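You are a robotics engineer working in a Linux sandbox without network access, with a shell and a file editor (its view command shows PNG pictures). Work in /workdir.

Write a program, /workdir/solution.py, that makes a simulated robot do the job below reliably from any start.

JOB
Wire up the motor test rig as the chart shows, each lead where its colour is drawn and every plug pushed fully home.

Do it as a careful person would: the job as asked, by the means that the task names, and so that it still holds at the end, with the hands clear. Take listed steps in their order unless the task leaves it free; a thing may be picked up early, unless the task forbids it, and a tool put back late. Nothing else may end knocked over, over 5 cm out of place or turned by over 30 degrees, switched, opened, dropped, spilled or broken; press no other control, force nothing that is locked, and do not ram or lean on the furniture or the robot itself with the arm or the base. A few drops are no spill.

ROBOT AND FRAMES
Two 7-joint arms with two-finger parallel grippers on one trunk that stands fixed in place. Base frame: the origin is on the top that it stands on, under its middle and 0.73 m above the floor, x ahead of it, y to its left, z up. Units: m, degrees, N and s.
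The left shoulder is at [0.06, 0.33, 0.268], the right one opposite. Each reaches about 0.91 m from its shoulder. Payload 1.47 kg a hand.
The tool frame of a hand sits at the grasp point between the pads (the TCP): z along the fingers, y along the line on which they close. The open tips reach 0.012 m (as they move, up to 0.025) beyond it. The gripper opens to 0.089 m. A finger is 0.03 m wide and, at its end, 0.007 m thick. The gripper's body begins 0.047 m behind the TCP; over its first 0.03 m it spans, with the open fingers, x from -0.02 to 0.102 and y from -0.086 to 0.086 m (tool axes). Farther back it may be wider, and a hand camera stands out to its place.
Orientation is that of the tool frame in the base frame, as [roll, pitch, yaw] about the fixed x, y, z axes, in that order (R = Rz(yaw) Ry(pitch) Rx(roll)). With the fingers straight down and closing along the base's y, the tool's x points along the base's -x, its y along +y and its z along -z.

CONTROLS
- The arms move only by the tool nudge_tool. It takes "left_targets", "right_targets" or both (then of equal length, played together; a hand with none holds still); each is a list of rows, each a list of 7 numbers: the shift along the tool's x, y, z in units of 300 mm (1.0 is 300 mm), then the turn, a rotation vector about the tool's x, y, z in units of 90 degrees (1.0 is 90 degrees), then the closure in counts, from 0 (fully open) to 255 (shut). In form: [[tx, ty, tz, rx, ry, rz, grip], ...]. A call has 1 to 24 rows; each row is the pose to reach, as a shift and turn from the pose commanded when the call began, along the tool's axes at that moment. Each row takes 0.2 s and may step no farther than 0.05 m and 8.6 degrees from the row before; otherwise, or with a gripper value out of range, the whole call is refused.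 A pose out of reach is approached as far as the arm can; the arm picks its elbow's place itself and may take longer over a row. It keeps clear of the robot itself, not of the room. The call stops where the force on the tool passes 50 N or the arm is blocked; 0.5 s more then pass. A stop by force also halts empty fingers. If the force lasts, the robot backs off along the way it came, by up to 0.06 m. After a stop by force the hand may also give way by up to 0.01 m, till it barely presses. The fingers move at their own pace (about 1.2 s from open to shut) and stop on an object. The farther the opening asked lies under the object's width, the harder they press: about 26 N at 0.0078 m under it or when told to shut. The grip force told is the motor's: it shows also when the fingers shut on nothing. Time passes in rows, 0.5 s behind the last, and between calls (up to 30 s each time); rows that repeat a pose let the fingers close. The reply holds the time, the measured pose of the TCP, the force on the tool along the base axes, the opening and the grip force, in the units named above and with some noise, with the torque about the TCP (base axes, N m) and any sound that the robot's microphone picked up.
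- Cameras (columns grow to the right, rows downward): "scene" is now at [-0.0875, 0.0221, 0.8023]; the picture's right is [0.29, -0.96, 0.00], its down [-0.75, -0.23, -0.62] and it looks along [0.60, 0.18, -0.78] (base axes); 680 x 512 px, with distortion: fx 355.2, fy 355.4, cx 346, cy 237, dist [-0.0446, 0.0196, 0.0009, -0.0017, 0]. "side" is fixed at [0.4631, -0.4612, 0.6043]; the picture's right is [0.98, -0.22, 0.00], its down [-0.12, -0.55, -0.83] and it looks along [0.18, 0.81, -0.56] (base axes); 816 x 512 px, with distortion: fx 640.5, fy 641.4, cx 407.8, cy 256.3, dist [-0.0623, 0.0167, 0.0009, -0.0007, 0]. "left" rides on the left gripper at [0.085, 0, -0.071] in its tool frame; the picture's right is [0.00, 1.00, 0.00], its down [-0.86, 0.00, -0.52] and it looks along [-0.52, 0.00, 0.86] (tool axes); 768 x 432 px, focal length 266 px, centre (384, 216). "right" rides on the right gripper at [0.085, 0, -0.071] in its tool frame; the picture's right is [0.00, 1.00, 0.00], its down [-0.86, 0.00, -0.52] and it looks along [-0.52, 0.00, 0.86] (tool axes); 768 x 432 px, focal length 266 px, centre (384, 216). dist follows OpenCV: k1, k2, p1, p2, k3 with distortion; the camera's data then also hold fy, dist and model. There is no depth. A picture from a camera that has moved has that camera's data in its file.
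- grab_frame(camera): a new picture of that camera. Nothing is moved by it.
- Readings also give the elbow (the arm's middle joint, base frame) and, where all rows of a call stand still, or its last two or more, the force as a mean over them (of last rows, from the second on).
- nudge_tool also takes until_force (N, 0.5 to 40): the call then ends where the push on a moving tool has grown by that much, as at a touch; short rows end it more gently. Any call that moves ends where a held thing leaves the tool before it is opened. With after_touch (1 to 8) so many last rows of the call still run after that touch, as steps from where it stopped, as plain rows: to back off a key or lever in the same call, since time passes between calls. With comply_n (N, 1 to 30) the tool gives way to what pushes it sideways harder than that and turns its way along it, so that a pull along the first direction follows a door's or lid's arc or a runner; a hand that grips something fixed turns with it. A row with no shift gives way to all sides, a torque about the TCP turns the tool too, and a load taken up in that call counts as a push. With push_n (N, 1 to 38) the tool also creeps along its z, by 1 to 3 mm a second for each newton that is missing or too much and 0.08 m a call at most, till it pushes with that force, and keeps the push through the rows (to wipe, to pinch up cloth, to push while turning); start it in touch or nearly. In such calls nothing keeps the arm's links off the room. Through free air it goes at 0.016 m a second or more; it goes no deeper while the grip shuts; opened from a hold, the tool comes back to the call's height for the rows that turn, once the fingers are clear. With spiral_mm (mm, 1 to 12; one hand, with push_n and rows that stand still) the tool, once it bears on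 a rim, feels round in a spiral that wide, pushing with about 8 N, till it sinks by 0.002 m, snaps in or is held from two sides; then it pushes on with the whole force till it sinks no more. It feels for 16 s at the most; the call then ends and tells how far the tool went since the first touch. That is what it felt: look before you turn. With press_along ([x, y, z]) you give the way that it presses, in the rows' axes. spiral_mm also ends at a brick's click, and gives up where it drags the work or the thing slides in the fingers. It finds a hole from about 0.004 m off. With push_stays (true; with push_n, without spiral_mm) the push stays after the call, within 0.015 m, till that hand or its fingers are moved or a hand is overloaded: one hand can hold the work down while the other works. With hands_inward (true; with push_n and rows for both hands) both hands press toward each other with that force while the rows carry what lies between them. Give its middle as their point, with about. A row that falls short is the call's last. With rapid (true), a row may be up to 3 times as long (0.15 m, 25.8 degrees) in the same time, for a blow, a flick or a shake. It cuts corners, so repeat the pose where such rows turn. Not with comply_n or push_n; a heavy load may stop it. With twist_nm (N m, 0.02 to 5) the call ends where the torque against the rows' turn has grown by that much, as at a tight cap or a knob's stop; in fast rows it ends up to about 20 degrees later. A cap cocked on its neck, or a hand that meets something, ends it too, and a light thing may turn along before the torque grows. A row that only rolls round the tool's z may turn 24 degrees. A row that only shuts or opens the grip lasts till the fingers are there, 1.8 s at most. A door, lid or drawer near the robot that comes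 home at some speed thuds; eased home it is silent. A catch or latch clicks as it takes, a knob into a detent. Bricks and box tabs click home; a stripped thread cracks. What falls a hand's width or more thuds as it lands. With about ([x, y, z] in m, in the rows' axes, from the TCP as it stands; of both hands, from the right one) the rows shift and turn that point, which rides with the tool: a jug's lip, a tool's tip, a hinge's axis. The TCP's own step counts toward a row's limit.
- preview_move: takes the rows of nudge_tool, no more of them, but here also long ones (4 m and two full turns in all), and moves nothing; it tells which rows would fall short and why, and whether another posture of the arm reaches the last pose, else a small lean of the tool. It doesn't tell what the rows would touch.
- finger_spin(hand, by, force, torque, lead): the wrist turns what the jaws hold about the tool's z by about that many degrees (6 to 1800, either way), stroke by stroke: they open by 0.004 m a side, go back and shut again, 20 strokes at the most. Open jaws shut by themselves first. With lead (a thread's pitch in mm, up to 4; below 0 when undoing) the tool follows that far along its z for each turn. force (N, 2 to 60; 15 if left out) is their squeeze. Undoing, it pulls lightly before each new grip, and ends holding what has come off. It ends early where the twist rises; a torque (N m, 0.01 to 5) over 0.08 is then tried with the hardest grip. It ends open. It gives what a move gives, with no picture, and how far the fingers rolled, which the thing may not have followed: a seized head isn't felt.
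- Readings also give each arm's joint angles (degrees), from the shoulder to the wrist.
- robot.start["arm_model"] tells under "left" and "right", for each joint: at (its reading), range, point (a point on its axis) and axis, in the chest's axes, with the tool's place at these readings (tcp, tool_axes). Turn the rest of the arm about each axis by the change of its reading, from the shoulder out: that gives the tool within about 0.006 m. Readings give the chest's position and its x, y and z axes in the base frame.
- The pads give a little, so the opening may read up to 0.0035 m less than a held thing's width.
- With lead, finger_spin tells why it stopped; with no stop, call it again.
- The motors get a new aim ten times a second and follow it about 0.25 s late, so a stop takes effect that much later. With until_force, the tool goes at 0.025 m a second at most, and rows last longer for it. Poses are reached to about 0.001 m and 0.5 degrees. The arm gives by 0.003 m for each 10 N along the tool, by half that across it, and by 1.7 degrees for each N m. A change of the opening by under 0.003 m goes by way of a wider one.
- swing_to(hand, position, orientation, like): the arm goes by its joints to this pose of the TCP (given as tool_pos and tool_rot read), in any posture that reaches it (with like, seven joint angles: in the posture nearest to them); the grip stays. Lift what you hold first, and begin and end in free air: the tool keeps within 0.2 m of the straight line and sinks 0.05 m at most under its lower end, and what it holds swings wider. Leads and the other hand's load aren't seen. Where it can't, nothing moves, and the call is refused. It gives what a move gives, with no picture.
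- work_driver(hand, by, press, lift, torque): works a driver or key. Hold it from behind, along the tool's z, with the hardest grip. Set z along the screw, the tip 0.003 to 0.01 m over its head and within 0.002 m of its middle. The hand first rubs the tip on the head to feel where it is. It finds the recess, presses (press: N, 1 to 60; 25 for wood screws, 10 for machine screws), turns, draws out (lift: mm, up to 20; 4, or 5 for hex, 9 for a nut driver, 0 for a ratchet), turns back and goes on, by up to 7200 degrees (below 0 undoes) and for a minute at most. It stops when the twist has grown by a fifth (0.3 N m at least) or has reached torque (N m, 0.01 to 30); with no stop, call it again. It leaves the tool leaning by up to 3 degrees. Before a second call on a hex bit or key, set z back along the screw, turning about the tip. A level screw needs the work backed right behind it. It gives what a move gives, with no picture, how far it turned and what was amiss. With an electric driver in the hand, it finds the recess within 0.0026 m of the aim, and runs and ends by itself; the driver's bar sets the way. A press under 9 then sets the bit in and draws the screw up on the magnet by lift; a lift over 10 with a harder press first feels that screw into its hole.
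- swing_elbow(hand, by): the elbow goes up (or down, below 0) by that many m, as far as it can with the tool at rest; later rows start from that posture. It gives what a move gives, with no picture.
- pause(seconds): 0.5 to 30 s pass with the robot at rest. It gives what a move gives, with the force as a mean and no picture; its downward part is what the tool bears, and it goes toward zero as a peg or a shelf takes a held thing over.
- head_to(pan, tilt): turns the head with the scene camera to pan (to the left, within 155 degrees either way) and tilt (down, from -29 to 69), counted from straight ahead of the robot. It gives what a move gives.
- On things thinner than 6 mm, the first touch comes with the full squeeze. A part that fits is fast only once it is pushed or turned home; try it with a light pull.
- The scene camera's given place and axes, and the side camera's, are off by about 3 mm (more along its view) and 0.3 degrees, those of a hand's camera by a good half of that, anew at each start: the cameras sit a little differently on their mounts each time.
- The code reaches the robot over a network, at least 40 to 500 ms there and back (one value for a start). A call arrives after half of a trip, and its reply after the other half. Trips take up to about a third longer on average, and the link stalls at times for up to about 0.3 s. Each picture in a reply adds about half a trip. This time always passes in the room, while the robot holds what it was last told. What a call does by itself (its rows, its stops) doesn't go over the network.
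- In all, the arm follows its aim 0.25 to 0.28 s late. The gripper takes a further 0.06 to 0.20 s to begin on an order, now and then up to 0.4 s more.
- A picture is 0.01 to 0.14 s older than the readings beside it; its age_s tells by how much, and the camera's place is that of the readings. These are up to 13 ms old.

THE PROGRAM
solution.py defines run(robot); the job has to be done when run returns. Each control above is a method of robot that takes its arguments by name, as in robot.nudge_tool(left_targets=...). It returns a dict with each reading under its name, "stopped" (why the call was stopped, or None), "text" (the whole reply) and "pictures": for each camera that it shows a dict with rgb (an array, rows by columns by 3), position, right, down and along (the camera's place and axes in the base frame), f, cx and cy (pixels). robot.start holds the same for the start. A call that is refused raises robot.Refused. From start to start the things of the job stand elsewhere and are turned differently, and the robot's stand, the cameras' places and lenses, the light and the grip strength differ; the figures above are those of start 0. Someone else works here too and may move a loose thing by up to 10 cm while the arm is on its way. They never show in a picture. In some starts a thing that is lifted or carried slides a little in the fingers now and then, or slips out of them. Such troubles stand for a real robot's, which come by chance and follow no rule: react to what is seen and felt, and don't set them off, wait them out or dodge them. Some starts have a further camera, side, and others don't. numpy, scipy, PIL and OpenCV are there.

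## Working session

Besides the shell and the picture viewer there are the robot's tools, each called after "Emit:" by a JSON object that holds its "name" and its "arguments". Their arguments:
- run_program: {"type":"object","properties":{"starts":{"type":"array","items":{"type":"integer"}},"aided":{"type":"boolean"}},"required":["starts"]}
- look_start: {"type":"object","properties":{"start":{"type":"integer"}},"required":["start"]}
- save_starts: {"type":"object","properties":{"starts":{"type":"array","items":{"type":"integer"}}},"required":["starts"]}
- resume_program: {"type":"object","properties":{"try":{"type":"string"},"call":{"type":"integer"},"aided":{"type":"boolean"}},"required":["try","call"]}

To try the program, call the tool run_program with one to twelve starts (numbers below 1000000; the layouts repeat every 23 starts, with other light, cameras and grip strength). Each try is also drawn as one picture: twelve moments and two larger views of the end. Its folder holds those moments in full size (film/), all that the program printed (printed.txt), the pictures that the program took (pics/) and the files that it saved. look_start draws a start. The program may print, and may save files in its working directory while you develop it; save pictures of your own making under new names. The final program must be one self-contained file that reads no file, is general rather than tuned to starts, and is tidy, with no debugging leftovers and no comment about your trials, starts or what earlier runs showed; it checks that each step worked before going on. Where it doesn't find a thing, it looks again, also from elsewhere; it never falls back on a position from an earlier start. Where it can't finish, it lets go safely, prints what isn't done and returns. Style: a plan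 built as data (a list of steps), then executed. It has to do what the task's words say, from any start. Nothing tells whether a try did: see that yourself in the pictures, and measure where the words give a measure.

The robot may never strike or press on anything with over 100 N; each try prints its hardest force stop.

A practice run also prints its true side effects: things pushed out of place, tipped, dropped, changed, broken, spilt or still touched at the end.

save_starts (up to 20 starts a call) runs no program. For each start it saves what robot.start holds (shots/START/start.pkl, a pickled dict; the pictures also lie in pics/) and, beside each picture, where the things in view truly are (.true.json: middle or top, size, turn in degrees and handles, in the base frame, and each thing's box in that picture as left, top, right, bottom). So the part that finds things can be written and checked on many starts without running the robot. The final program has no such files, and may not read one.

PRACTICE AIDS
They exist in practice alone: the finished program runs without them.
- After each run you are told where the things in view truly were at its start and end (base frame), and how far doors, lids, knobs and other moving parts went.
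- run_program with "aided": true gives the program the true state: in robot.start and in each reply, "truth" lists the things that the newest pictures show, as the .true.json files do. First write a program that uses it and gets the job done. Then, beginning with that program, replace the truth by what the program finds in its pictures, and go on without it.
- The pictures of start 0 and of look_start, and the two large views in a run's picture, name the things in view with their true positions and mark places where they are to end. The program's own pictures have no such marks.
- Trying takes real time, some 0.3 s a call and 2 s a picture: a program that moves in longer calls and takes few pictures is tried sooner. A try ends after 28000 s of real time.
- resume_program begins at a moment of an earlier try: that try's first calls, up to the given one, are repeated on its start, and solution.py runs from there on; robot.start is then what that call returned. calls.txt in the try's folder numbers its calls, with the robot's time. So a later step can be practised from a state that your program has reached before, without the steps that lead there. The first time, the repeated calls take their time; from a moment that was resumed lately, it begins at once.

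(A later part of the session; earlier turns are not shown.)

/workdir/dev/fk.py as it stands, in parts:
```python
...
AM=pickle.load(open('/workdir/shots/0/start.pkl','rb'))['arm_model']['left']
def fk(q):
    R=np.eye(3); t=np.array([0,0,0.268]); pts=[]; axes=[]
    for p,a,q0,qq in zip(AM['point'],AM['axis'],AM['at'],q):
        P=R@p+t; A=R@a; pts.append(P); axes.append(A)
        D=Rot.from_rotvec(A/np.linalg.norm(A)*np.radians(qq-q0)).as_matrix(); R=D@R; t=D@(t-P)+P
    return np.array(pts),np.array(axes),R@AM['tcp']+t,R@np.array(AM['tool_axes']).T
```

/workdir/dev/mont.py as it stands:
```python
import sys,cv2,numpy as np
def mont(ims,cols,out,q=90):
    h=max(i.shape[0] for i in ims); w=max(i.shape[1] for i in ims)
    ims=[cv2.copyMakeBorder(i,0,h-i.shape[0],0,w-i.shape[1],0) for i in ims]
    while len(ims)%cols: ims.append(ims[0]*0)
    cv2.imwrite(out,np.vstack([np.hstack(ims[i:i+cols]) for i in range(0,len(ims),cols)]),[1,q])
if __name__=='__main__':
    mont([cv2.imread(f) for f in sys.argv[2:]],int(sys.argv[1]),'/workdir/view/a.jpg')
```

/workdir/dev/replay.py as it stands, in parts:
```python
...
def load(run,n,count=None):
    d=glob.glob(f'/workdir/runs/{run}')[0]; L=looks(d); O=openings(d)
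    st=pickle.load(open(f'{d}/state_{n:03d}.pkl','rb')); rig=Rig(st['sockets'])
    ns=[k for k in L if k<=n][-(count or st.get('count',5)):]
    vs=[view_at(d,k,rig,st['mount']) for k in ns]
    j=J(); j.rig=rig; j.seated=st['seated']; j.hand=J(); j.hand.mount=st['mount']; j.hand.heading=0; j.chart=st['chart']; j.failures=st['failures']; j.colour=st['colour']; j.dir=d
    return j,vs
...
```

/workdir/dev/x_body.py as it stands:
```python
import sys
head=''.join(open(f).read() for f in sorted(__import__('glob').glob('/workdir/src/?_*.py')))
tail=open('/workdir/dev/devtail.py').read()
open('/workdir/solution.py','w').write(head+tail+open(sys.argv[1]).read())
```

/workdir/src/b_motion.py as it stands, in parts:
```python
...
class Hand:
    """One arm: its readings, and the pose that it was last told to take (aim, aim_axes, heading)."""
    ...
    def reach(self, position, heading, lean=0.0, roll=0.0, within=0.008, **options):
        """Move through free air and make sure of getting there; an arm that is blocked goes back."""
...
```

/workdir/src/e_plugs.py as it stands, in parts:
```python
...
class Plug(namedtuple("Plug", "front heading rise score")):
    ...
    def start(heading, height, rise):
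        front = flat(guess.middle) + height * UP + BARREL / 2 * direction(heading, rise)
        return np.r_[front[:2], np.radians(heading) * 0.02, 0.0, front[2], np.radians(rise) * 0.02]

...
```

```bash
cd /workdir && head -16 runs/030_start58/log.txt | cut -c1-330; echo; head -12 runs/030_start62/log.txt | cut -c1-330; echo; head -6 runs/030_start63/log.txt | cut -c1-200; python3 dev/mont.py 2 runs/030_start58/pics/000_scene.png runs/030_start62/pics/000_scene.png runs/030_start63/pics/000_scene.png; ls runs/030_start58/film
```

```text
  .1 t2.4 unz [143.1 452.5 328.6] h360.0 J [ 29. -20. -10. 120.] F [-0.5 -0.5  0.1] op 0.0888   
  .2 t4.2 unz [585.5  80.8 311.4] h330.0 J [ 93. -58. -60. 113.] F [0.1 0.1 0.7] op 0.0887   
  .3 t5.6 unz [581.9  88.9 313.3] h311.2 J [115. -85. -48. 110.] F [ 0.4  0.6 -0.6] op 0.0887  stopped in row 4 (left hand): the arm was blocked (forearm on something outside); the comm ['left hand out of reach, approached as far as the arm can: row 4 (row 4: joint 7 at its end (1 is at the shoulder); short by 0.004 m and 7.0 de
  .4 t7.1 unz [586.8  77.5 310.8] h330.0 J [112. -84. -49. 110.] F [-0.6  0.8 -0.3] op 0.0887   ['hardest press of base, trunk or arm so far: 38 N']
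[4] TROUBLE the left hand didn't get through (stopped in row 4 (left hand): the arm was blocked (forearm on something outside); the commanded pose is now the measured one)
  .5 t8.2 unz [143.2 452.5 329.5] h360.0 J [ 29. -20. -10. 120.] F [ 0.4 -0.4  0.3] op 0.0888   ['hardest press of base, trunk or arm so far: 38 N']
  .6 t9.3 unz [588.  78. 311.] h330.0 J [112. -83. -49. 110.] F [ 0.5 -0.1  0.5] op 0.0887   ['hardest press of base, trunk or arm so far: 38 N']
  .7 t10.8 unz [582.   94.4 309.3] h303.8 J [ 139. -103.  -28.  107.] F [-0.1 -0.6  0.4] op 0.0887   ['left hand out of reach, approached as far as the arm can: row 4 (row 4: joint 7 at its end (1 is at the shoulder); short by 0.005 m and 7.0 degrees)', 'the left forearm leant on something, up to 8 N', 'hardest press of base, tr
  .8 t11.8 unz [581.9  94.3 309.3] h303.9 J [ 139. -103.  -28.  107.] F [0.8 0.4 1.1] op 0.0887   ['left hand out of reach, approached as far as the arm can: row 1 (row 1: joint 7 at its end (1 is at the shoulder); short by 0.005 m and 8.0 degrees)', 'hardest press of base, trunk or arm so far: 38 N']
  .9 t12.7 unz [582.   94.3 309.3] h303.9 J [ 139. -103.  -28.  107.] F [-0.1 -0.4  0.5] op 0.0887   ['left hand out of reach, approached as far as the arm can: row 1 (row 1: joint 7 at its end (1 is at the shoulder); short by 0.006 m and 8.0 degrees)', 'hardest press of base, trunk or arm so far: 38 N']
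  .10 t13.6 unz [582.   94.3 309.3] h303.9 J [ 139. -103.  -28.  107.] F [-0.2 -0.5 -0.4] op 0.0887   ['left hand out of reach, approached as far as the arm can: row 1 (row 1: joint 7 at its end (1 is at the shoulder); short by 0.005 m and 8.0 degrees)', 'hardest press of base, trunk or arm so far: 38 N']
  .11 t14.5 unz [582.   94.3 309.2] h303.9 J [ 139. -103.  -28.  107.] F [-0.1 -0.6 -1.1] op 0.0887   ['left hand out of reach, approached as far as the arm can: row 1 (row 1: joint 7 at its end (1 is at the shoulder); short by 0.006 m and 8.0 degrees)', 'hardest press of base, trunk or arm so far: 38 N']
[11] TROUBLE the left hand can't reach its place
  .12 t15.4 unz [582.   94.3 309.3] h303.9 J [ 139. -103.  -28.  107.] F [-0.1 -0.3  0.8] op 0.0887   ['left hand out of reach, approached as far as the arm can: row 1 (row 1: joint 7 at its end (1 is at the shoulder); short by 0.005 m and 8.0 degrees)', 'hardest press of base, trunk or arm so far: 38 N']
  .13 t16.3 unz [582.   94.3 309.3] h303.9 J [ 139. -103.  -28.  107.] F [-0.3  0.  -0.3] op 0.0887   ['left hand out of reach, approached as far as the arm can: row 1 (row 1: joint 7 at its end (1 is at the shoulder); short by 0.004 m and 8.0 degrees)', 'hardest press of base, trunk or arm so far: 38 N']
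  .14 t17.2 unz [582.   94.3 309.3] h303.9 J [ 139. -103.  -28.  107.] F [ 0.5 -0.5 -0.5] op 0.0887   ['left hand out of reach, approached as far as the arm can: row 1 (row 1: joint 7 at its end (1 is at the shoulder); short by 0.004 m and 8.0 degrees)', 'hardest press of base, trunk or arm so far: 38 N']

  .1 t2.4 unz [139.7 453.  329.5] h360.0 J [ 29. -21. -10. 120.] F [-0.6 -0.6  0.1] op 0.0887   
  .2 t4.6 unz [550.9 -11.4 322.9] h348.9 J [-28. -30.  12. 129.] F [-0.4 -0.2  0. ] op 0.0885  stopped in row 3 (left hand): the arm was blocked (forearm on something outside); the comm ['the left forearm leant on something, up to 42 N']
  .3 t6.1 unz [529.2 -62.5 350.2] h360.1 J [-31. -38.   9. 130.] F [-0.4 -0.  -0.2] op 0.0885   
[3] TROUBLE the left hand didn't get through (stopped in row 3 (left hand): the arm was blocked (forearm on something outside); the commanded pose is now the measured one)
  .4 t7.4 unz [140.  452.5 329.6] h360.0 J [ 30. -20. -10. 120.] F [-0.6 -1.2 -0.4] op 0.0887   
  .5 t9.6 unz [549.8 -11.2 323.2] h348.9 J [-28. -30.  12. 129.] F [-0.1 -0.4 -1. ] op 0.0885  stopped in row 3 (left hand): the arm was blocked (forearm on something outside); the comm ['the left forearm leant on something, up to 63 N', 'hardest press of base, trunk or arm so far: 55 N']
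  .6 t11.1 unz [529.6 -62.9 350.1] h360.1 J [-32. -38.   9. 130.] F [0.4 0.6 0. ] op 0.0885   ['hardest press of base, trunk or arm so far: 55 N']
[6] TROUBLE the left hand didn't get through (stopped in row 3 (left hand): the arm was blocked (forearm on something outside); the commanded pose is now the measured one)
  .7 t16.2 unz [544.5 107.  301.3] h204.8 J [  3. -20.   2. 126.] F [ 0.6 -0.1  0.4] op 0.0885   ['hardest press of base, trunk or arm so far: 55 N']
  .8 t19.1 unz [551.1 183.8 279.7] h135.0 J [ 14.  -8.  -7. 120.] F [ 0.4  0.1 -0.3] op 0.0885   ['hardest press of base, trunk or arm so far: 55 N']
  .9 look
  .10 t21.9 unz [679.7 168.8 139. ] h135.1 J [ 11.  34. -10.  85.] F [ 0.  -0.3 -0.6] op 0.0885   ['hardest press of base, trunk or arm so far: 55 N']

  .1 t2.5 unz [141.3 451.4 330.5] h360.0 J [ 26. -20.  -7. 120.] F [ 0.4 -0.4 -0.2] op 0.0888   
  .2 t4.5 unz [587.4  80.7 310.3] h330.0 J [-47. -16.  38. 116.] F [0.1 0.1 0.2] op 0.0888   
  .3 t8.0 unz [565.3 140.9 300.1] h230.0 J [-31.  -9.  32. 113.] F [-0.8 -0.1 -0.8] op 0.0888   
  .4 t11.6 unz [551.3 184.3 279.2] h134.9 J [-18.  -9.  23. 120.] F [-0.1  0.5  0.8] op 0.0888   
  .5 look
  .6 t14.2 unz [680.9 167.9 138.4] h135.0 J [-13.  35.  22.  84.] F [0.6 0.2 0.3] op 0.0888   
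00_0s.png
01_6s.png
02_6s.png
03_11s.png
04_16s.png
05_22s.png
06_22s.png
07_27s.png
08_33s.png
09_38s.png
10_38s.png
11_41s.png
```

View /workdir/runs/030_start58/film.png

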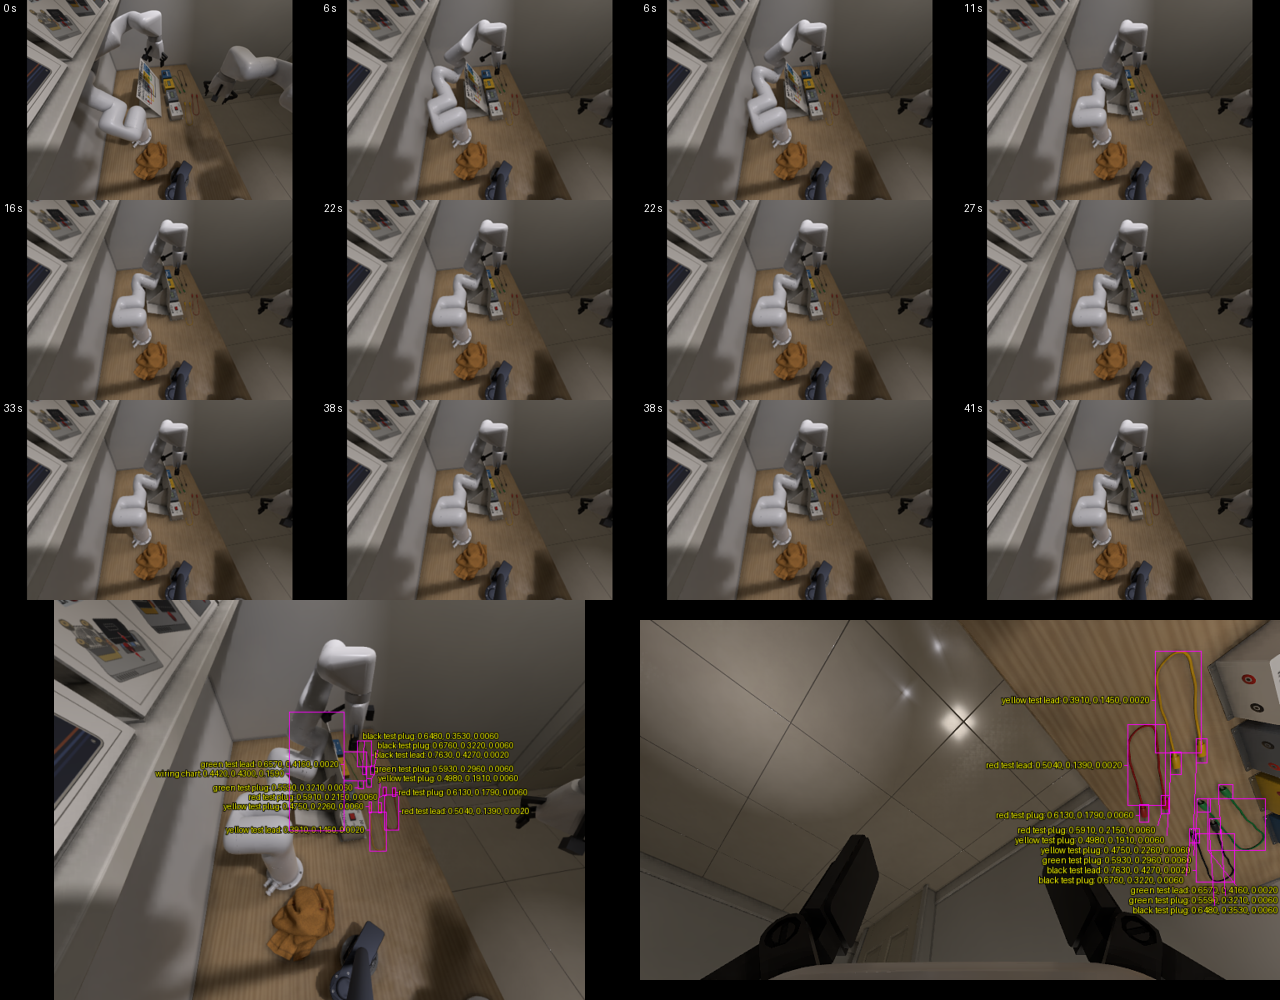

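Emit:
{"name": "save_starts", "arguments": {"starts": [58,62,1000,1001,1002,1003,1004,1005,1006,1007,1008,1009,1010,1011,1012,1013,1014,1015,1016,1017]}}

```text
shots/58: start.pkl, pics/000_scene.true.json, pics/000_right.true.json, pics/000_left.true.json, pics/000_side.true.json
shots/62: start.pkl, pics/000_scene.true.json, pics/000_right.true.json, pics/000_left.true.json, pics/000_side.true.json
shots/1000: start.pkl, pics/000_scene.true.json, pics/000_right.true.json, pics/000_left.true.json, pics/000_side.true.json
shots/1001: start.pkl, pics/000_scene.true.json, pics/000_right.true.json, pics/000_left.true.json, pics/000_side.true.json
shots/1002: start.pkl, pics/000_scene.true.json, pics/000_right.true.json, pics/000_left.true.json, pics/000_side.true.json
shots/1003: start.pkl, pics/000_scene.true.json, pics/000_right.true.json, pics/000_left.true.json, pics/000_side.true.json
shots/1004: start.pkl, pics/000_scene.true.json, pics/000_right.true.json, pics/000_left.true.json, pics/000_side.true.json
shots/1005: start.pkl, pics/000_scene.true.json, pics/000_right.true.json, pics/000_left.true.json, pics/000_side.true.json
shots/1006: start.pkl, pics/000_scene.true.json, pics/000_right.true.json, pics/000_left.true.json, pics/000_side.true.json
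shots/1007: start.pkl, pics/000_scene.true.json, pics/000_right.true.json, pics/000_left.true.json, pics/000_side.true.json
shots/1008: start.pkl, pics/000_scene.true.json, pics/000_right.true.json, pics/000_left.true.json, pics/000_side.true.json
shots/1009: start.pkl, pics/000_scene.true.json, pics/000_right.true.json, pics/000_left.true.json, pics/000_side.true.json
shots/1010: start.pkl, pics/000_scene.true.json, pics/000_right.true.json, pics/000_left.true.json, pics/000_side.true.json
shots/1011: start.pkl, pics/000_scene.true.json, pics/000_right.true.json, pics/000_left.true.json, pics/000_side.true.json
shots/1012: start.pkl, pics/000_scene.true.json, pics/000_right.true.json, pics/000_left.true.json, pics/000_side.true.json
shots/1013: start.pkl, pics/000_scene.true.json, pics/000_right.true.json, pics/000_left.true.json, pics/000_side.true.json
shots/1014: start.pkl, pics/000_scene.true.json, pics/000_right.true.json, pics/000_left.true.json, pics/000_side.true.json
shots/1015: start.pkl, pics/000_scene.true.json, pics/000_right.true.json, pics/000_left.true.json, pics/000_side.true.json
shots/1016: start.pkl, pics/000_scene.true.json, pics/000_right.true.json, pics/000_left.true.json, pics/000_side.true.json
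shots/1017: start.pkl, pics/000_scene.true.json, pics/000_right.true.json, pics/000_left.true.json, pics/000_side.true.json
```

```bash
cd /workdir && cat dev/fk.py; cat > dev/t_starts.py <<'E'
import pickle,glob,numpy as np,sys
np.set_printoptions(suppress=True,linewidth=200)
for f in sorted(glob.glob('/workdir/shots/*/start.pkl'),key=lambda f:int(f.split('/')[-2])):
    s=pickle.load(open(f,'rb')); n=int(f.split('/')[-2])
    if len(sys.argv)>1 and n<int(sys.argv[1]): continue
    r=lambda k,m=1:' '.join(str(int(round(x*m))) for x in s[k])
    print(n,n%23,'L',r('left_tool_pos',1000),'|',r('left_tool_rot'),'|',r('left_joint angles'),'| E',r('left_elbow',1000),'  R',r('right_tool_pos',1000))
E
python3 dev/t_starts.py
```

```text
import numpy as np,pickle
from scipy.spatial.transform import Rotation as Rot
AM=pickle.load(open('/workdir/shots/0/start.pkl','rb'))['arm_model']['left']
def fk(q):
    R=np.eye(3); t=np.array([0,0,0.268]); pts=[]; axes=[]
    for p,a,q0,qq in zip(AM['point'],AM['axis'],AM['at'],q):
        P=R@p+t; A=R@a; pts.append(P); axes.append(A)
        D=Rot.from_rotvec(A/np.linalg.norm(A)*np.radians(qq-q0)).as_matrix(); R=D@R; t=D@(t-P)+P
    return np.array(pts),np.array(axes),R@AM['tcp']+t,R@np.array(AM['tool_axes']).T
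0 0 L 375 349 321 | -180 0 -180 | -52 -41 34 130 22 86 153 | E -16 182 517   R 463 10 340
1 1 L 297 391 273 | -180 0 180 | -58 -57 29 147 24 87 138 | E -35 129 465   R 463 -5 300
2 2 L 399 496 267 | -180 0 180 | -50 -21 21 130 8 70 147 | E 37 269 563   R 387 58 337
3 3 L 386 384 330 | 180 0 -180 | -48 -34 28 127 15 84 155 | E -5 221 538   R 462 -18 292
4 4 L 426 456 296 | 180 0 -180 | -60 -22 35 124 13 75 149 | E 50 252 556   R 390 33 301
5 5 L 416 488 314 | 180 0 180 | -69 -23 38 120 14 79 143 | E 66 246 556   R 490 -6 295
6 6 L 455 478 328 | -180 0 180 | -75 -18 47 112 13 80 148 | E 84 267 558   R 462 25 280
7 7 L 317 447 300 | 180 0 180 | -52 -42 20 138 13 82 141 | E -24 194 517   R 389 44 286
8 8 L 164 604 376 | -180 0 180 | -94 -37 16 123 10 92 99 | E 84 197 535   R 463 -8 302
9 9 L 459 448 309 | 180 0 180 | -68 -18 44 116 13 77 152 | E 72 265 556   R 462 -12 317
10 10 L 370 385 335 | -180 0 -180 | -45 -36 25 128 15 86 154 | E -22 218 533   R 536 -4 267
11 11 L 352 402 338 | -180 0 180 | -46 -38 22 130 14 87 151 | E -27 214 529   R 389 45 340
12 12 L 401 526 316 | -180 0 180 | -86 -26 46 119 18 80 133 | E 88 235 548   R 390 38 314
13 13 L 341 458 341 | -180 0 -180 | -59 -37 24 128 14 87 140 | E 6 201 533   R 526 4 300
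14 14 L 362 390 326 | -180 0 -180 | -49 -39 26 130 16 85 151 | E -19 203 525   R 462 26 282
15 15 L 346 486 273 | 180 0 180 | -55 -33 22 137 12 74 140 | E 8 226 540   R 391 20 368
16 16 L 380 429 346 | 180 0 -180 | -74 -40 39 123 24 90 138 | E 48 171 520   R 392 8 376
17 17 L 347 377 363 | 180 0 180 | -54 -43 28 126 18 94 148 | E -17 181 516   R 462 -16 290
18 18 L 418 435 345 | -180 0 -180 | -64 -27 37 118 16 85 148 | E 45 231 546   R 463 3 316
19 19 L 368 510 269 | -180 0 -180 | -62 -27 27 133 12 72 138 | E 38 239 554   R 388 49 286
20 20 L 427 478 307 | -180 0 180 | -66 -21 37 120 13 77 146 | E 64 254 556   R 463 0 275
21 21 L 410 496 321 | -180 0 180 | -80 -26 44 119 18 81 138 | E 78 227 550   R 463 -4 363
22 22 L 324 393 357 | -180 0 180 | -52 -45 24 129 16 94 146 | E -31 179 507   R 390 35 338
58 12 L 392 452 368 | -180 0 -180 | 59 -48 -48 114 -34 100 -165 | E -7 516 487   R 390 41 313
62 16 L 330 420 350 | -180 0 -180 | -31 -38 8 130 5 88 156 | E -53 250 533   R 389 44 330
1000 11 L 356 448 365 | -180 0 180 | -80 -42 37 121 24 95 131 | E 62 160 512   R 391 22 375
1001 12 L 477 460 288 | 180 0 180 | -49 -9 30 116 5 72 159 | E 80 312 564   R 463 13 363
1002 13 L 397 443 348 | -180 0 -180 | -81 -38 44 119 25 90 136 | E 73 176 524   R 389 48 322
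1003 14 L 269 376 291 | -180 0 -180 | -58 -64 26 146 23 94 136 | E -49 110 442   R 463 -9 273
1004 15 L 380 366 315 | -180 0 -180 | -46 -37 29 130 17 83 156 | E -21 217 532   R 390 39 287
1005 16 L 164 605 376 | -180 0 -180 | -98 -37 18 123 11 93 98 | E 95 195 529   R 463 -2 295
1006 17 L 383 413 319 | 180 0 -180 | -51 -33 28 128 15 82 150 | E 4 224 540   R 461 36 338
1007 18 L 318 336 376 | -180 0 180 | -52 -51 27 126 21 100 150 | E -42 161 488   R 391 22 374
1008 19 L 355 392 376 | -180 0 -180 | -56 -40 28 122 18 94 148 | E -7 190 525   R 389 47 330
1009 20 L 352 346 352 | 180 0 180 | 80 -65 -41 124 -39 109 -135 | E 50 580 428   R 463 12 274
1010 21 L 451 488 298 | -180 0 180 | -75 -17 47 117 13 75 147 | E 85 269 560   R 319 32 369
1011 22 L 164 605 376 | 180 0 -180 | -95 -37 17 123 10 92 99 | E 86 195 532   R 387 59 304
1012 0 L 319 424 348 | -180 0 -180 | -53 -43 21 130 14 91 143 | E -26 188 514   R 462 32 304
1013 1 L 423 481 290 | 180 0 180 | -62 -20 34 123 12 74 147 | E 61 263 559   R 462 22 324
1014 2 L 396 504 271 | 180 0 -180 | -59 -22 27 129 10 71 143 | E 46 262 560   R 388 50 290
1015 3 L 380 375 340 | -180 0 180 | -56 -39 34 126 20 88 150 | E 4 190 523   R 391 30 370
1016 4 L 295 357 365 | -180 0 -180 | -57 -55 25 130 21 101 143 | E -37 139 476   R 460 52 273
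1017 5 L 377 452 296 | -180 0 -180 | -55 -31 27 131 14 78 145 | E 17 224 545   R 463 18 355
```

```bash
cd /workdir && python3 - <<'E'
import sys; sys.path.insert(0,'dev')
from fk import *
np.set_printoptions(suppress=True,precision=3,linewidth=200)
print(AM['range'])
s=pickle.load(open('shots/58/start.pkl','rb')); print([k for k in s]); print(s['arm_model']['left'].keys(), s['chest position'],s['chest axes'])
for q in ([0,0,0,0,0,0,0],[0,0,0,90,0,90,0]):
    P,A,t,R=fk(q); print(np.c_[P,A],t); print(R)
E
python3 dev/mont.py 2 shots/58/pics/000_scene.png shots/62/pics/000_scene.png shots/1005/pics/000_scene.png shots/1009/pics/000_scene.png; for s in 58 62 1005 1009; do cat shots/$s/pics/000_scene.json | cut -c1-200; echo; done
```

```text
[[-175.0, 175.0], [-116.0, 118.0], [-175.0, 175.0], [-3.0, 181.0], [-175.0, 175.0], [-95.0, 178.0], [-175.0, 175.0]]
['stopped', 'text', 'time', 'left_tool_pos', 'left_tool_rot', 'left_wrist_force', 'left_wrist_torque', 'left_opening', 'left_gripper_force', 'left_joint angles', 'left_elbow', 'right_tool_pos', 'right_tool_rot', 'right_wrist_force', 'right_wrist_torque', 'right_opening', 'right_gripper_force', 'right_joint angles', 'right_elbow', 'chest position', 'chest axes', 'head pan, tilt', 'pictures', 'arm_model']
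dict_keys(['at', 'range', 'point', 'axis', 'slides', 'tcp', 'tool_axes']) [0.0, -0.0001, 0.268] [[1.0, 0.0, 0.0], [0.0, 1.0, 0.0], [0.0, 0.0, 1.0]]
[[ 0.06   0.33   0.268  0.     0.    -1.   ]
 [ 0.06   0.33   0.268  0.     1.     0.   ]
 [ 0.06   0.33   0.561  0.     0.    -1.   ]
 [ 0.112  0.33   0.561  0.     1.     0.   ]
 [ 0.035  0.33   0.904  0.     0.    -1.   ]
 [ 0.035  0.33   0.904  0.     1.    -0.   ]
 [-0.041  0.33   1.001  0.     0.    -1.   ]] [-0.041  0.33   1.15 ]
[[-1. -0. -0.]
 [ 0. -1. -0.]
 [-0. -0.  1.]]
[[ 0.06   0.33   0.268  0.     0.    -1.   ]
 [ 0.06   0.33   0.268  0.     1.     0.   ]
 [ 0.06   0.33   0.561  0.     0.    -1.   ]
 [ 0.112  0.33   0.561  0.     1.     0.   ]
 [ 0.455  0.33   0.639 -1.     0.    -0.   ]
 [ 0.455  0.33   0.639 -0.     1.     0.   ]
 [ 0.531  0.33   0.542 -0.    -0.     1.   ]] [0.531 0.33  0.392]
[[ 1.  0.  0.]
 [ 0. -1.  0.]
 [ 0. -0. -1.]]
{"position": [-0.0973, 0.0459, 0.8052], "right": [0.5903, -0.8072, 0.0], "down": [-0.611, -0.4468, -0.6534], "along": [0.5274, 0.3857, -0.757], "f": 296.1, "cx": 346.0, "cy": 237.0, "fy": 296.3, "dist

{"position": [-0.0844, 0.016, 0.8046], "right": [0.2061, -0.9785, 0.0], "down": [-0.7463, -0.1572, -0.6468], "along": [0.6329, 0.1333, -0.7626], "f": 354.4, "cx": 346.0, "cy": 237.0, "fy": 354.6, "dis

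{"position": [-0.0844, 0.015, 0.8042], "right": [0.1957, -0.9807, 0.0], "down": [-0.7505, -0.1497, -0.6437], "along": [0.6312, 0.126, -0.7653], "f": 368.8, "cx": 346.0, "cy": 237.0, "fy": 368.9, "dist

{"position": [-0.0876, 0.0157, 0.8001], "right": [0.2115, -0.9774, 0.0], "down": [-0.7809, -0.169, -0.6014], "along": [0.5878, 0.1272, -0.7989], "f": 305.4, "cx": 346.0, "cy": 237.0, "fy": 305.5, "dis
```

View /workdir/view/a.jpg

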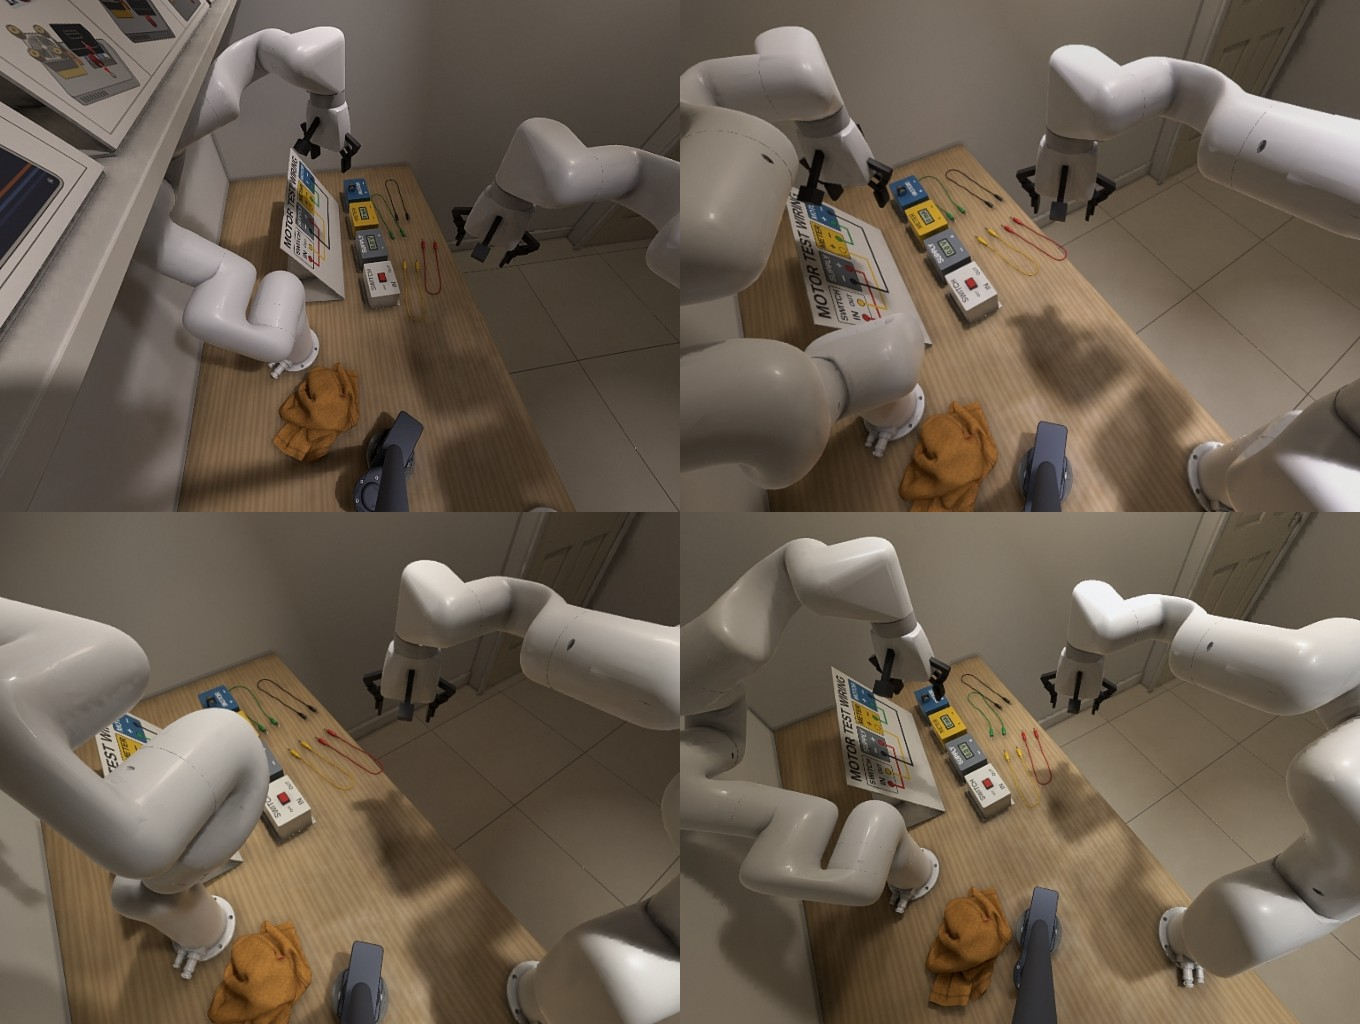

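```bash
cd /workdir && grep -l "forearm" runs/*/log.txt runs/*/printed.txt 2>/dev/null | head; python3 dev/mont.py 2 shots/58/pics/000_side.png shots/1005/pics/000_side.png shots/62/pics/000_side.png shots/1009/pics/000_side.png; for s in 58 1005 62 1009; do cat shots/$s/pics/000_side.json | cut -c1-150; echo; done
```

```text
runs/030_start58/log.txt
runs/030_start62/log.txt
runs/005_start0/printed.txt
runs/030_start58/printed.txt
runs/030_start62/printed.txt
{"position": [0.52, -0.5396, 0.4167], "right": [0.9876, -0.1571, 0.0], "down": [-0.0465, -0.2923, -0.9552], "along": [0.1501, 0.9433, -0.296], "f": 64

{"position": [0.404, -0.5721, 0.3307], "right": [0.9733, -0.2294, 0.0], "down": [-0.0437, -0.1855, -0.9817], "along": [0.2252, 0.9555, -0.1906], "f": 

{"position": [0.4412, -0.5551, 0.3498], "right": [0.9805, -0.1967, 0.0], "down": [-0.043, -0.2144, -0.9758], "along": [0.1919, 0.9567, -0.2187], "f": 

{"position": [-0.0559, -0.2465, 1.0366], "right": [0.5725, -0.8199, 0.0], "down": [-0.6207, -0.4334, -0.6534], "along": [0.5357, 0.3741, -0.757], "f":
```

View /workdir/view/a.jpg

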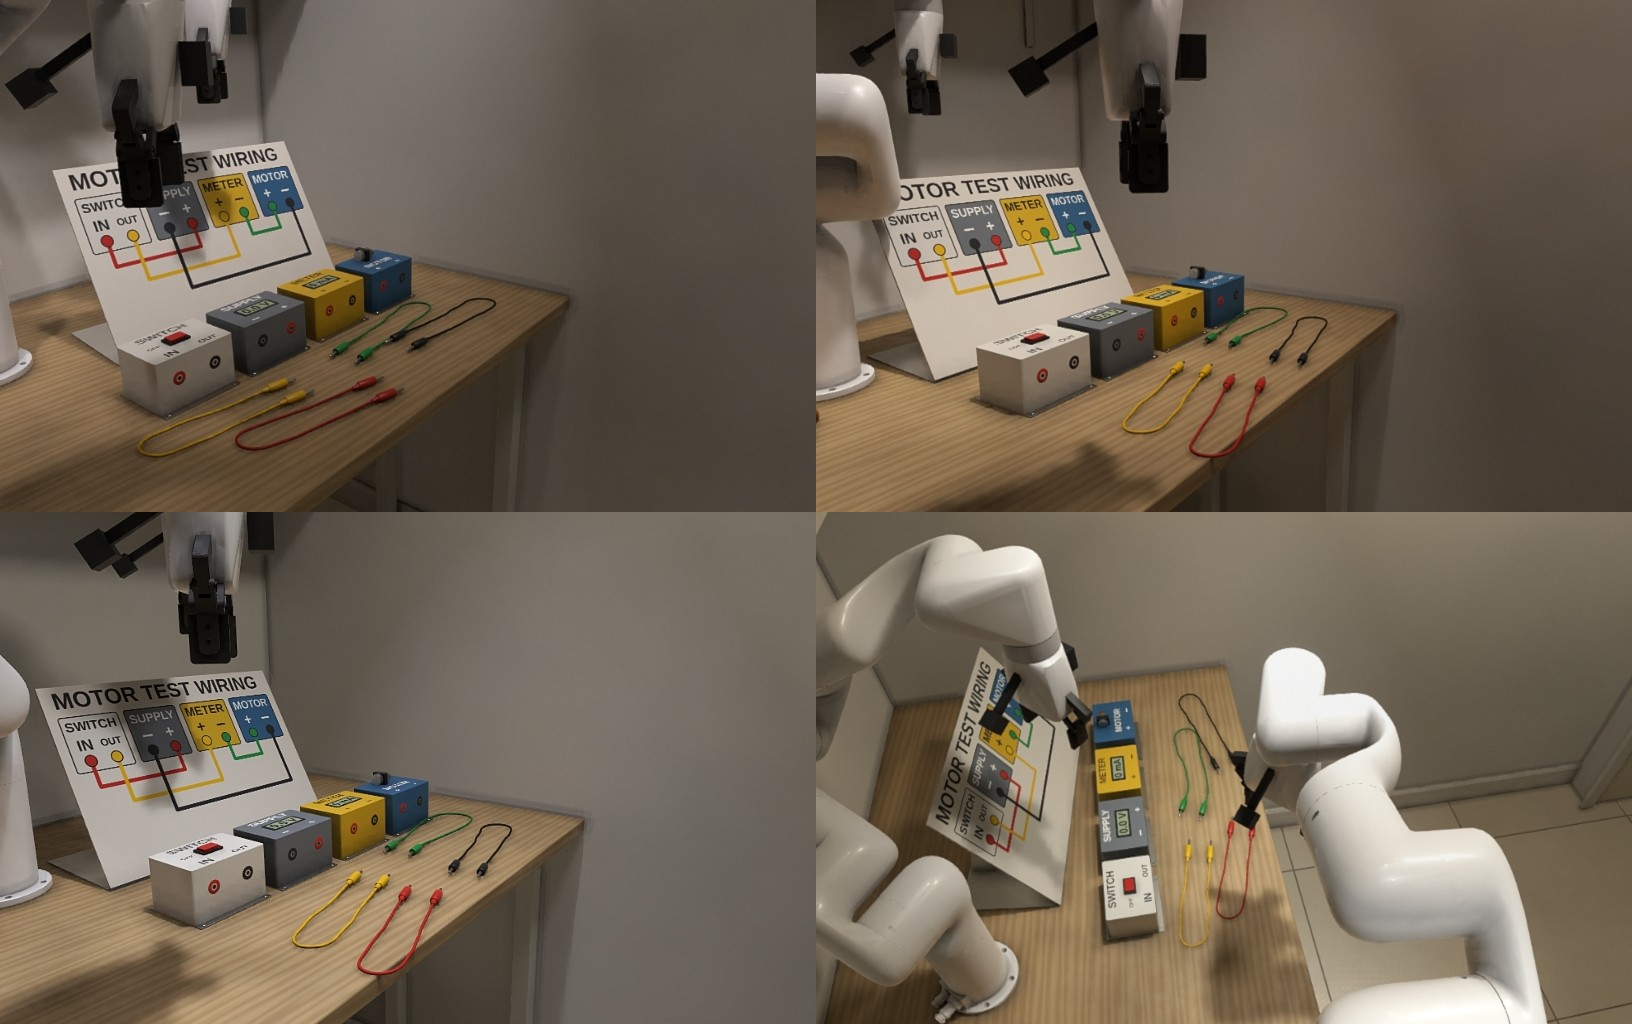

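```bash
cd /workdir && cat > /tmp/body.py <<'E'

def run(robot):
    h = Hand(robot, "right")
    for p, hd in (((0.35, -0.15, 0.35), 495), ((0.6, 0.05, 0.33), 505), ((0.55, -0.1, 0.55), 495)):
        try:
            h.reach(np.array(p), h.heading)
            h.reach(np.array(p), hd - 360, 0)
            h.reach(np.array(p), hd - 360, 62)
        except Trouble as t:
            print(t)
        robot.grab_frame(camera="right")
    for pan, tilt in ((90, 40), (135, 40)):
        robot.head_to(pan=pan, tilt=tilt)
        robot.grab_frame(camera="scene")
E
python3 dev/x_body.py /tmp/body.py; grep -n -i "forearm" runs/005_start0/printed.txt | cut -c1-300 | head -5; grep -n -B8 -m1 forearm runs/005_start0/printed.txt | cut -c1-200
```

```text
20:the left forearm leant on something, up to 22 N
25:stopped (left hand): the arm was blocked (forearm on something outside); the commanded pose is now the measured one
12-right_tool_pos: [0.3973, -0.2504, 0.3596]
13-right_tool_rot: [-180.0, 0.0, -180.0]
14-right_wrist_force: [-0.1, 0.2, -0.5]
15-right_wrist_torque: [0.01, 0.01, 0.0]
16-right_opening: 0.0887
17-right_gripper_force: 0.1
18-right_joint angles: [17.3, -25.2, -3.0, 119.5, -1.3, 85.6, -165.4]
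19-right_elbow: [-0.013, -0.3537, 0.5543]
20:the left forearm leant on something, up to 22 N
```

Emit:
{"name": "run_program", "arguments": {"starts": [0]}}

```text
start 0: the program ran to its end; ended at 27 s after 21 calls; force stops 0; side effects: none; picture: runs/032_start0/film.png
truly, at the start (base frame, m): red test lead middle [0.423, 0.081, 0.005]; red test plug middle [0.536, 0.098, 0.006], turned 176.0 degrees; red test plug middle [0.525, 0.139, 0.006], turned -154.0 degrees; yellow test lead middle [0.427, 0.08, 0.004]; yellow test plug middle [0.483, 0.181, 0.006], turned 73.0 degrees; yellow test plug middle [0.444, 0.195, 0.006], turned -176.0 degrees; green test lead middle [0.719, 0.436, 0.002]; green test plug middle [0.619, 0.345, 0.006], turned 50.0 degrees; green test plug middle [0.596, 0.38, 0.006], turned 33.0 degrees; black test lead middle [0.638, 0.324, 0.002]; black test plug middle [0.561, 0.225, 0.006], turned 84.0 degrees; black test plug middle [0.524, 0.245, 0.006], turned 44.0 degrees; wiring chart middle [0.337, 0.504, 0.133], turned 46.0 degrees
truly, at the end (base frame, m): red test lead middle [0.423, 0.081, 0.005]; red test plug middle [0.536, 0.098, 0.006], turned 176.0 degrees; red test plug middle [0.525, 0.139, 0.006], turned -154.0 degrees; yellow test lead middle [0.427, 0.08, 0.004]; yellow test plug middle [0.483, 0.181, 0.006], turned 73.0 degrees; yellow test plug middle [0.444, 0.195, 0.006], turned -176.0 degrees; green test lead middle [0.719, 0.436, 0.002]; green test plug middle [0.619, 0.345, 0.006], turned 50.0 degrees; green test plug middle [0.596, 0.38, 0.006], turned 33.0 degrees; black test lead middle [0.638, 0.324, 0.002]; black test plug middle [0.561, 0.225, 0.006], turned 84.0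 degrees; black test plug middle [0.524, 0.245, 0.006], turned 44.0 degrees; wiring chart middle [0.337, 0.504, 0.133], turned 46.0 degrees
the right hand can't reach its place
the right hand can't reach its place
```

```bash
cd /workdir && grep "joint angles" runs/005_start0/printed.txt | grep left; ls runs/032_start0/pics/*.png | grep -v 000; python3 dev/mont.py 2 $(ls runs/032_start0/pics/*.png | grep -v 000_); for f in $(ls runs/032_start0/pics/*.json | grep -v 000_); do cut -c1-150 $f; echo; done
```

```text
left_joint angles: [-48.3, -34.5, 29.0, 113.7, 17.0, 96.3, 139.5]
left_joint angles: [-22.1, 19.5, 36.4, 119.0, -15.9, 46.3, -21.0]
runs/032_start0/pics/006_right.png
runs/032_start0/pics/013_right.png
runs/032_start0/pics/020_right.png
runs/032_start0/pics/023_scene.png
runs/032_start0/pics/025_scene.png
{"position": [0.4229, -0.2213, 0.3087], "right": [-0.7071, -0.7072, 0.0022], "down": [0.0372, -0.0341, 0.9987], "along": [-0.7062, 0.7062, 0.0505], "f

{"position": [0.6499, -0.0204, 0.3956], "right": [-0.707, -0.7072, -0.0006], "down": [-0.5923, 0.5918, 0.5467], "along": [-0.3862, 0.3868, -0.8373], "

{"position": [0.6278, -0.0735, 0.4745], "right": [-0.7095, -0.7047, -0.0076], "down": [-0.6, 0.5983, 0.531], "along": [-0.3696, 0.3813, -0.8473], "f":

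{"position": [-0.16, 0.085, 0.8183], "right": [1.0, 0.0002, 0.0], "down": [0.0002, -0.6427, -0.7661], "along": [-0.0002, 0.7661, -0.6427], "f": 355.2,

{"position": [-0.22, 0.0602, 0.8183], "right": [0.7082, 0.706, 0.0], "down": [0.4538, -0.4551, -0.7661], "along": [-0.5409, 0.5426, -0.6427], "f": 355
```

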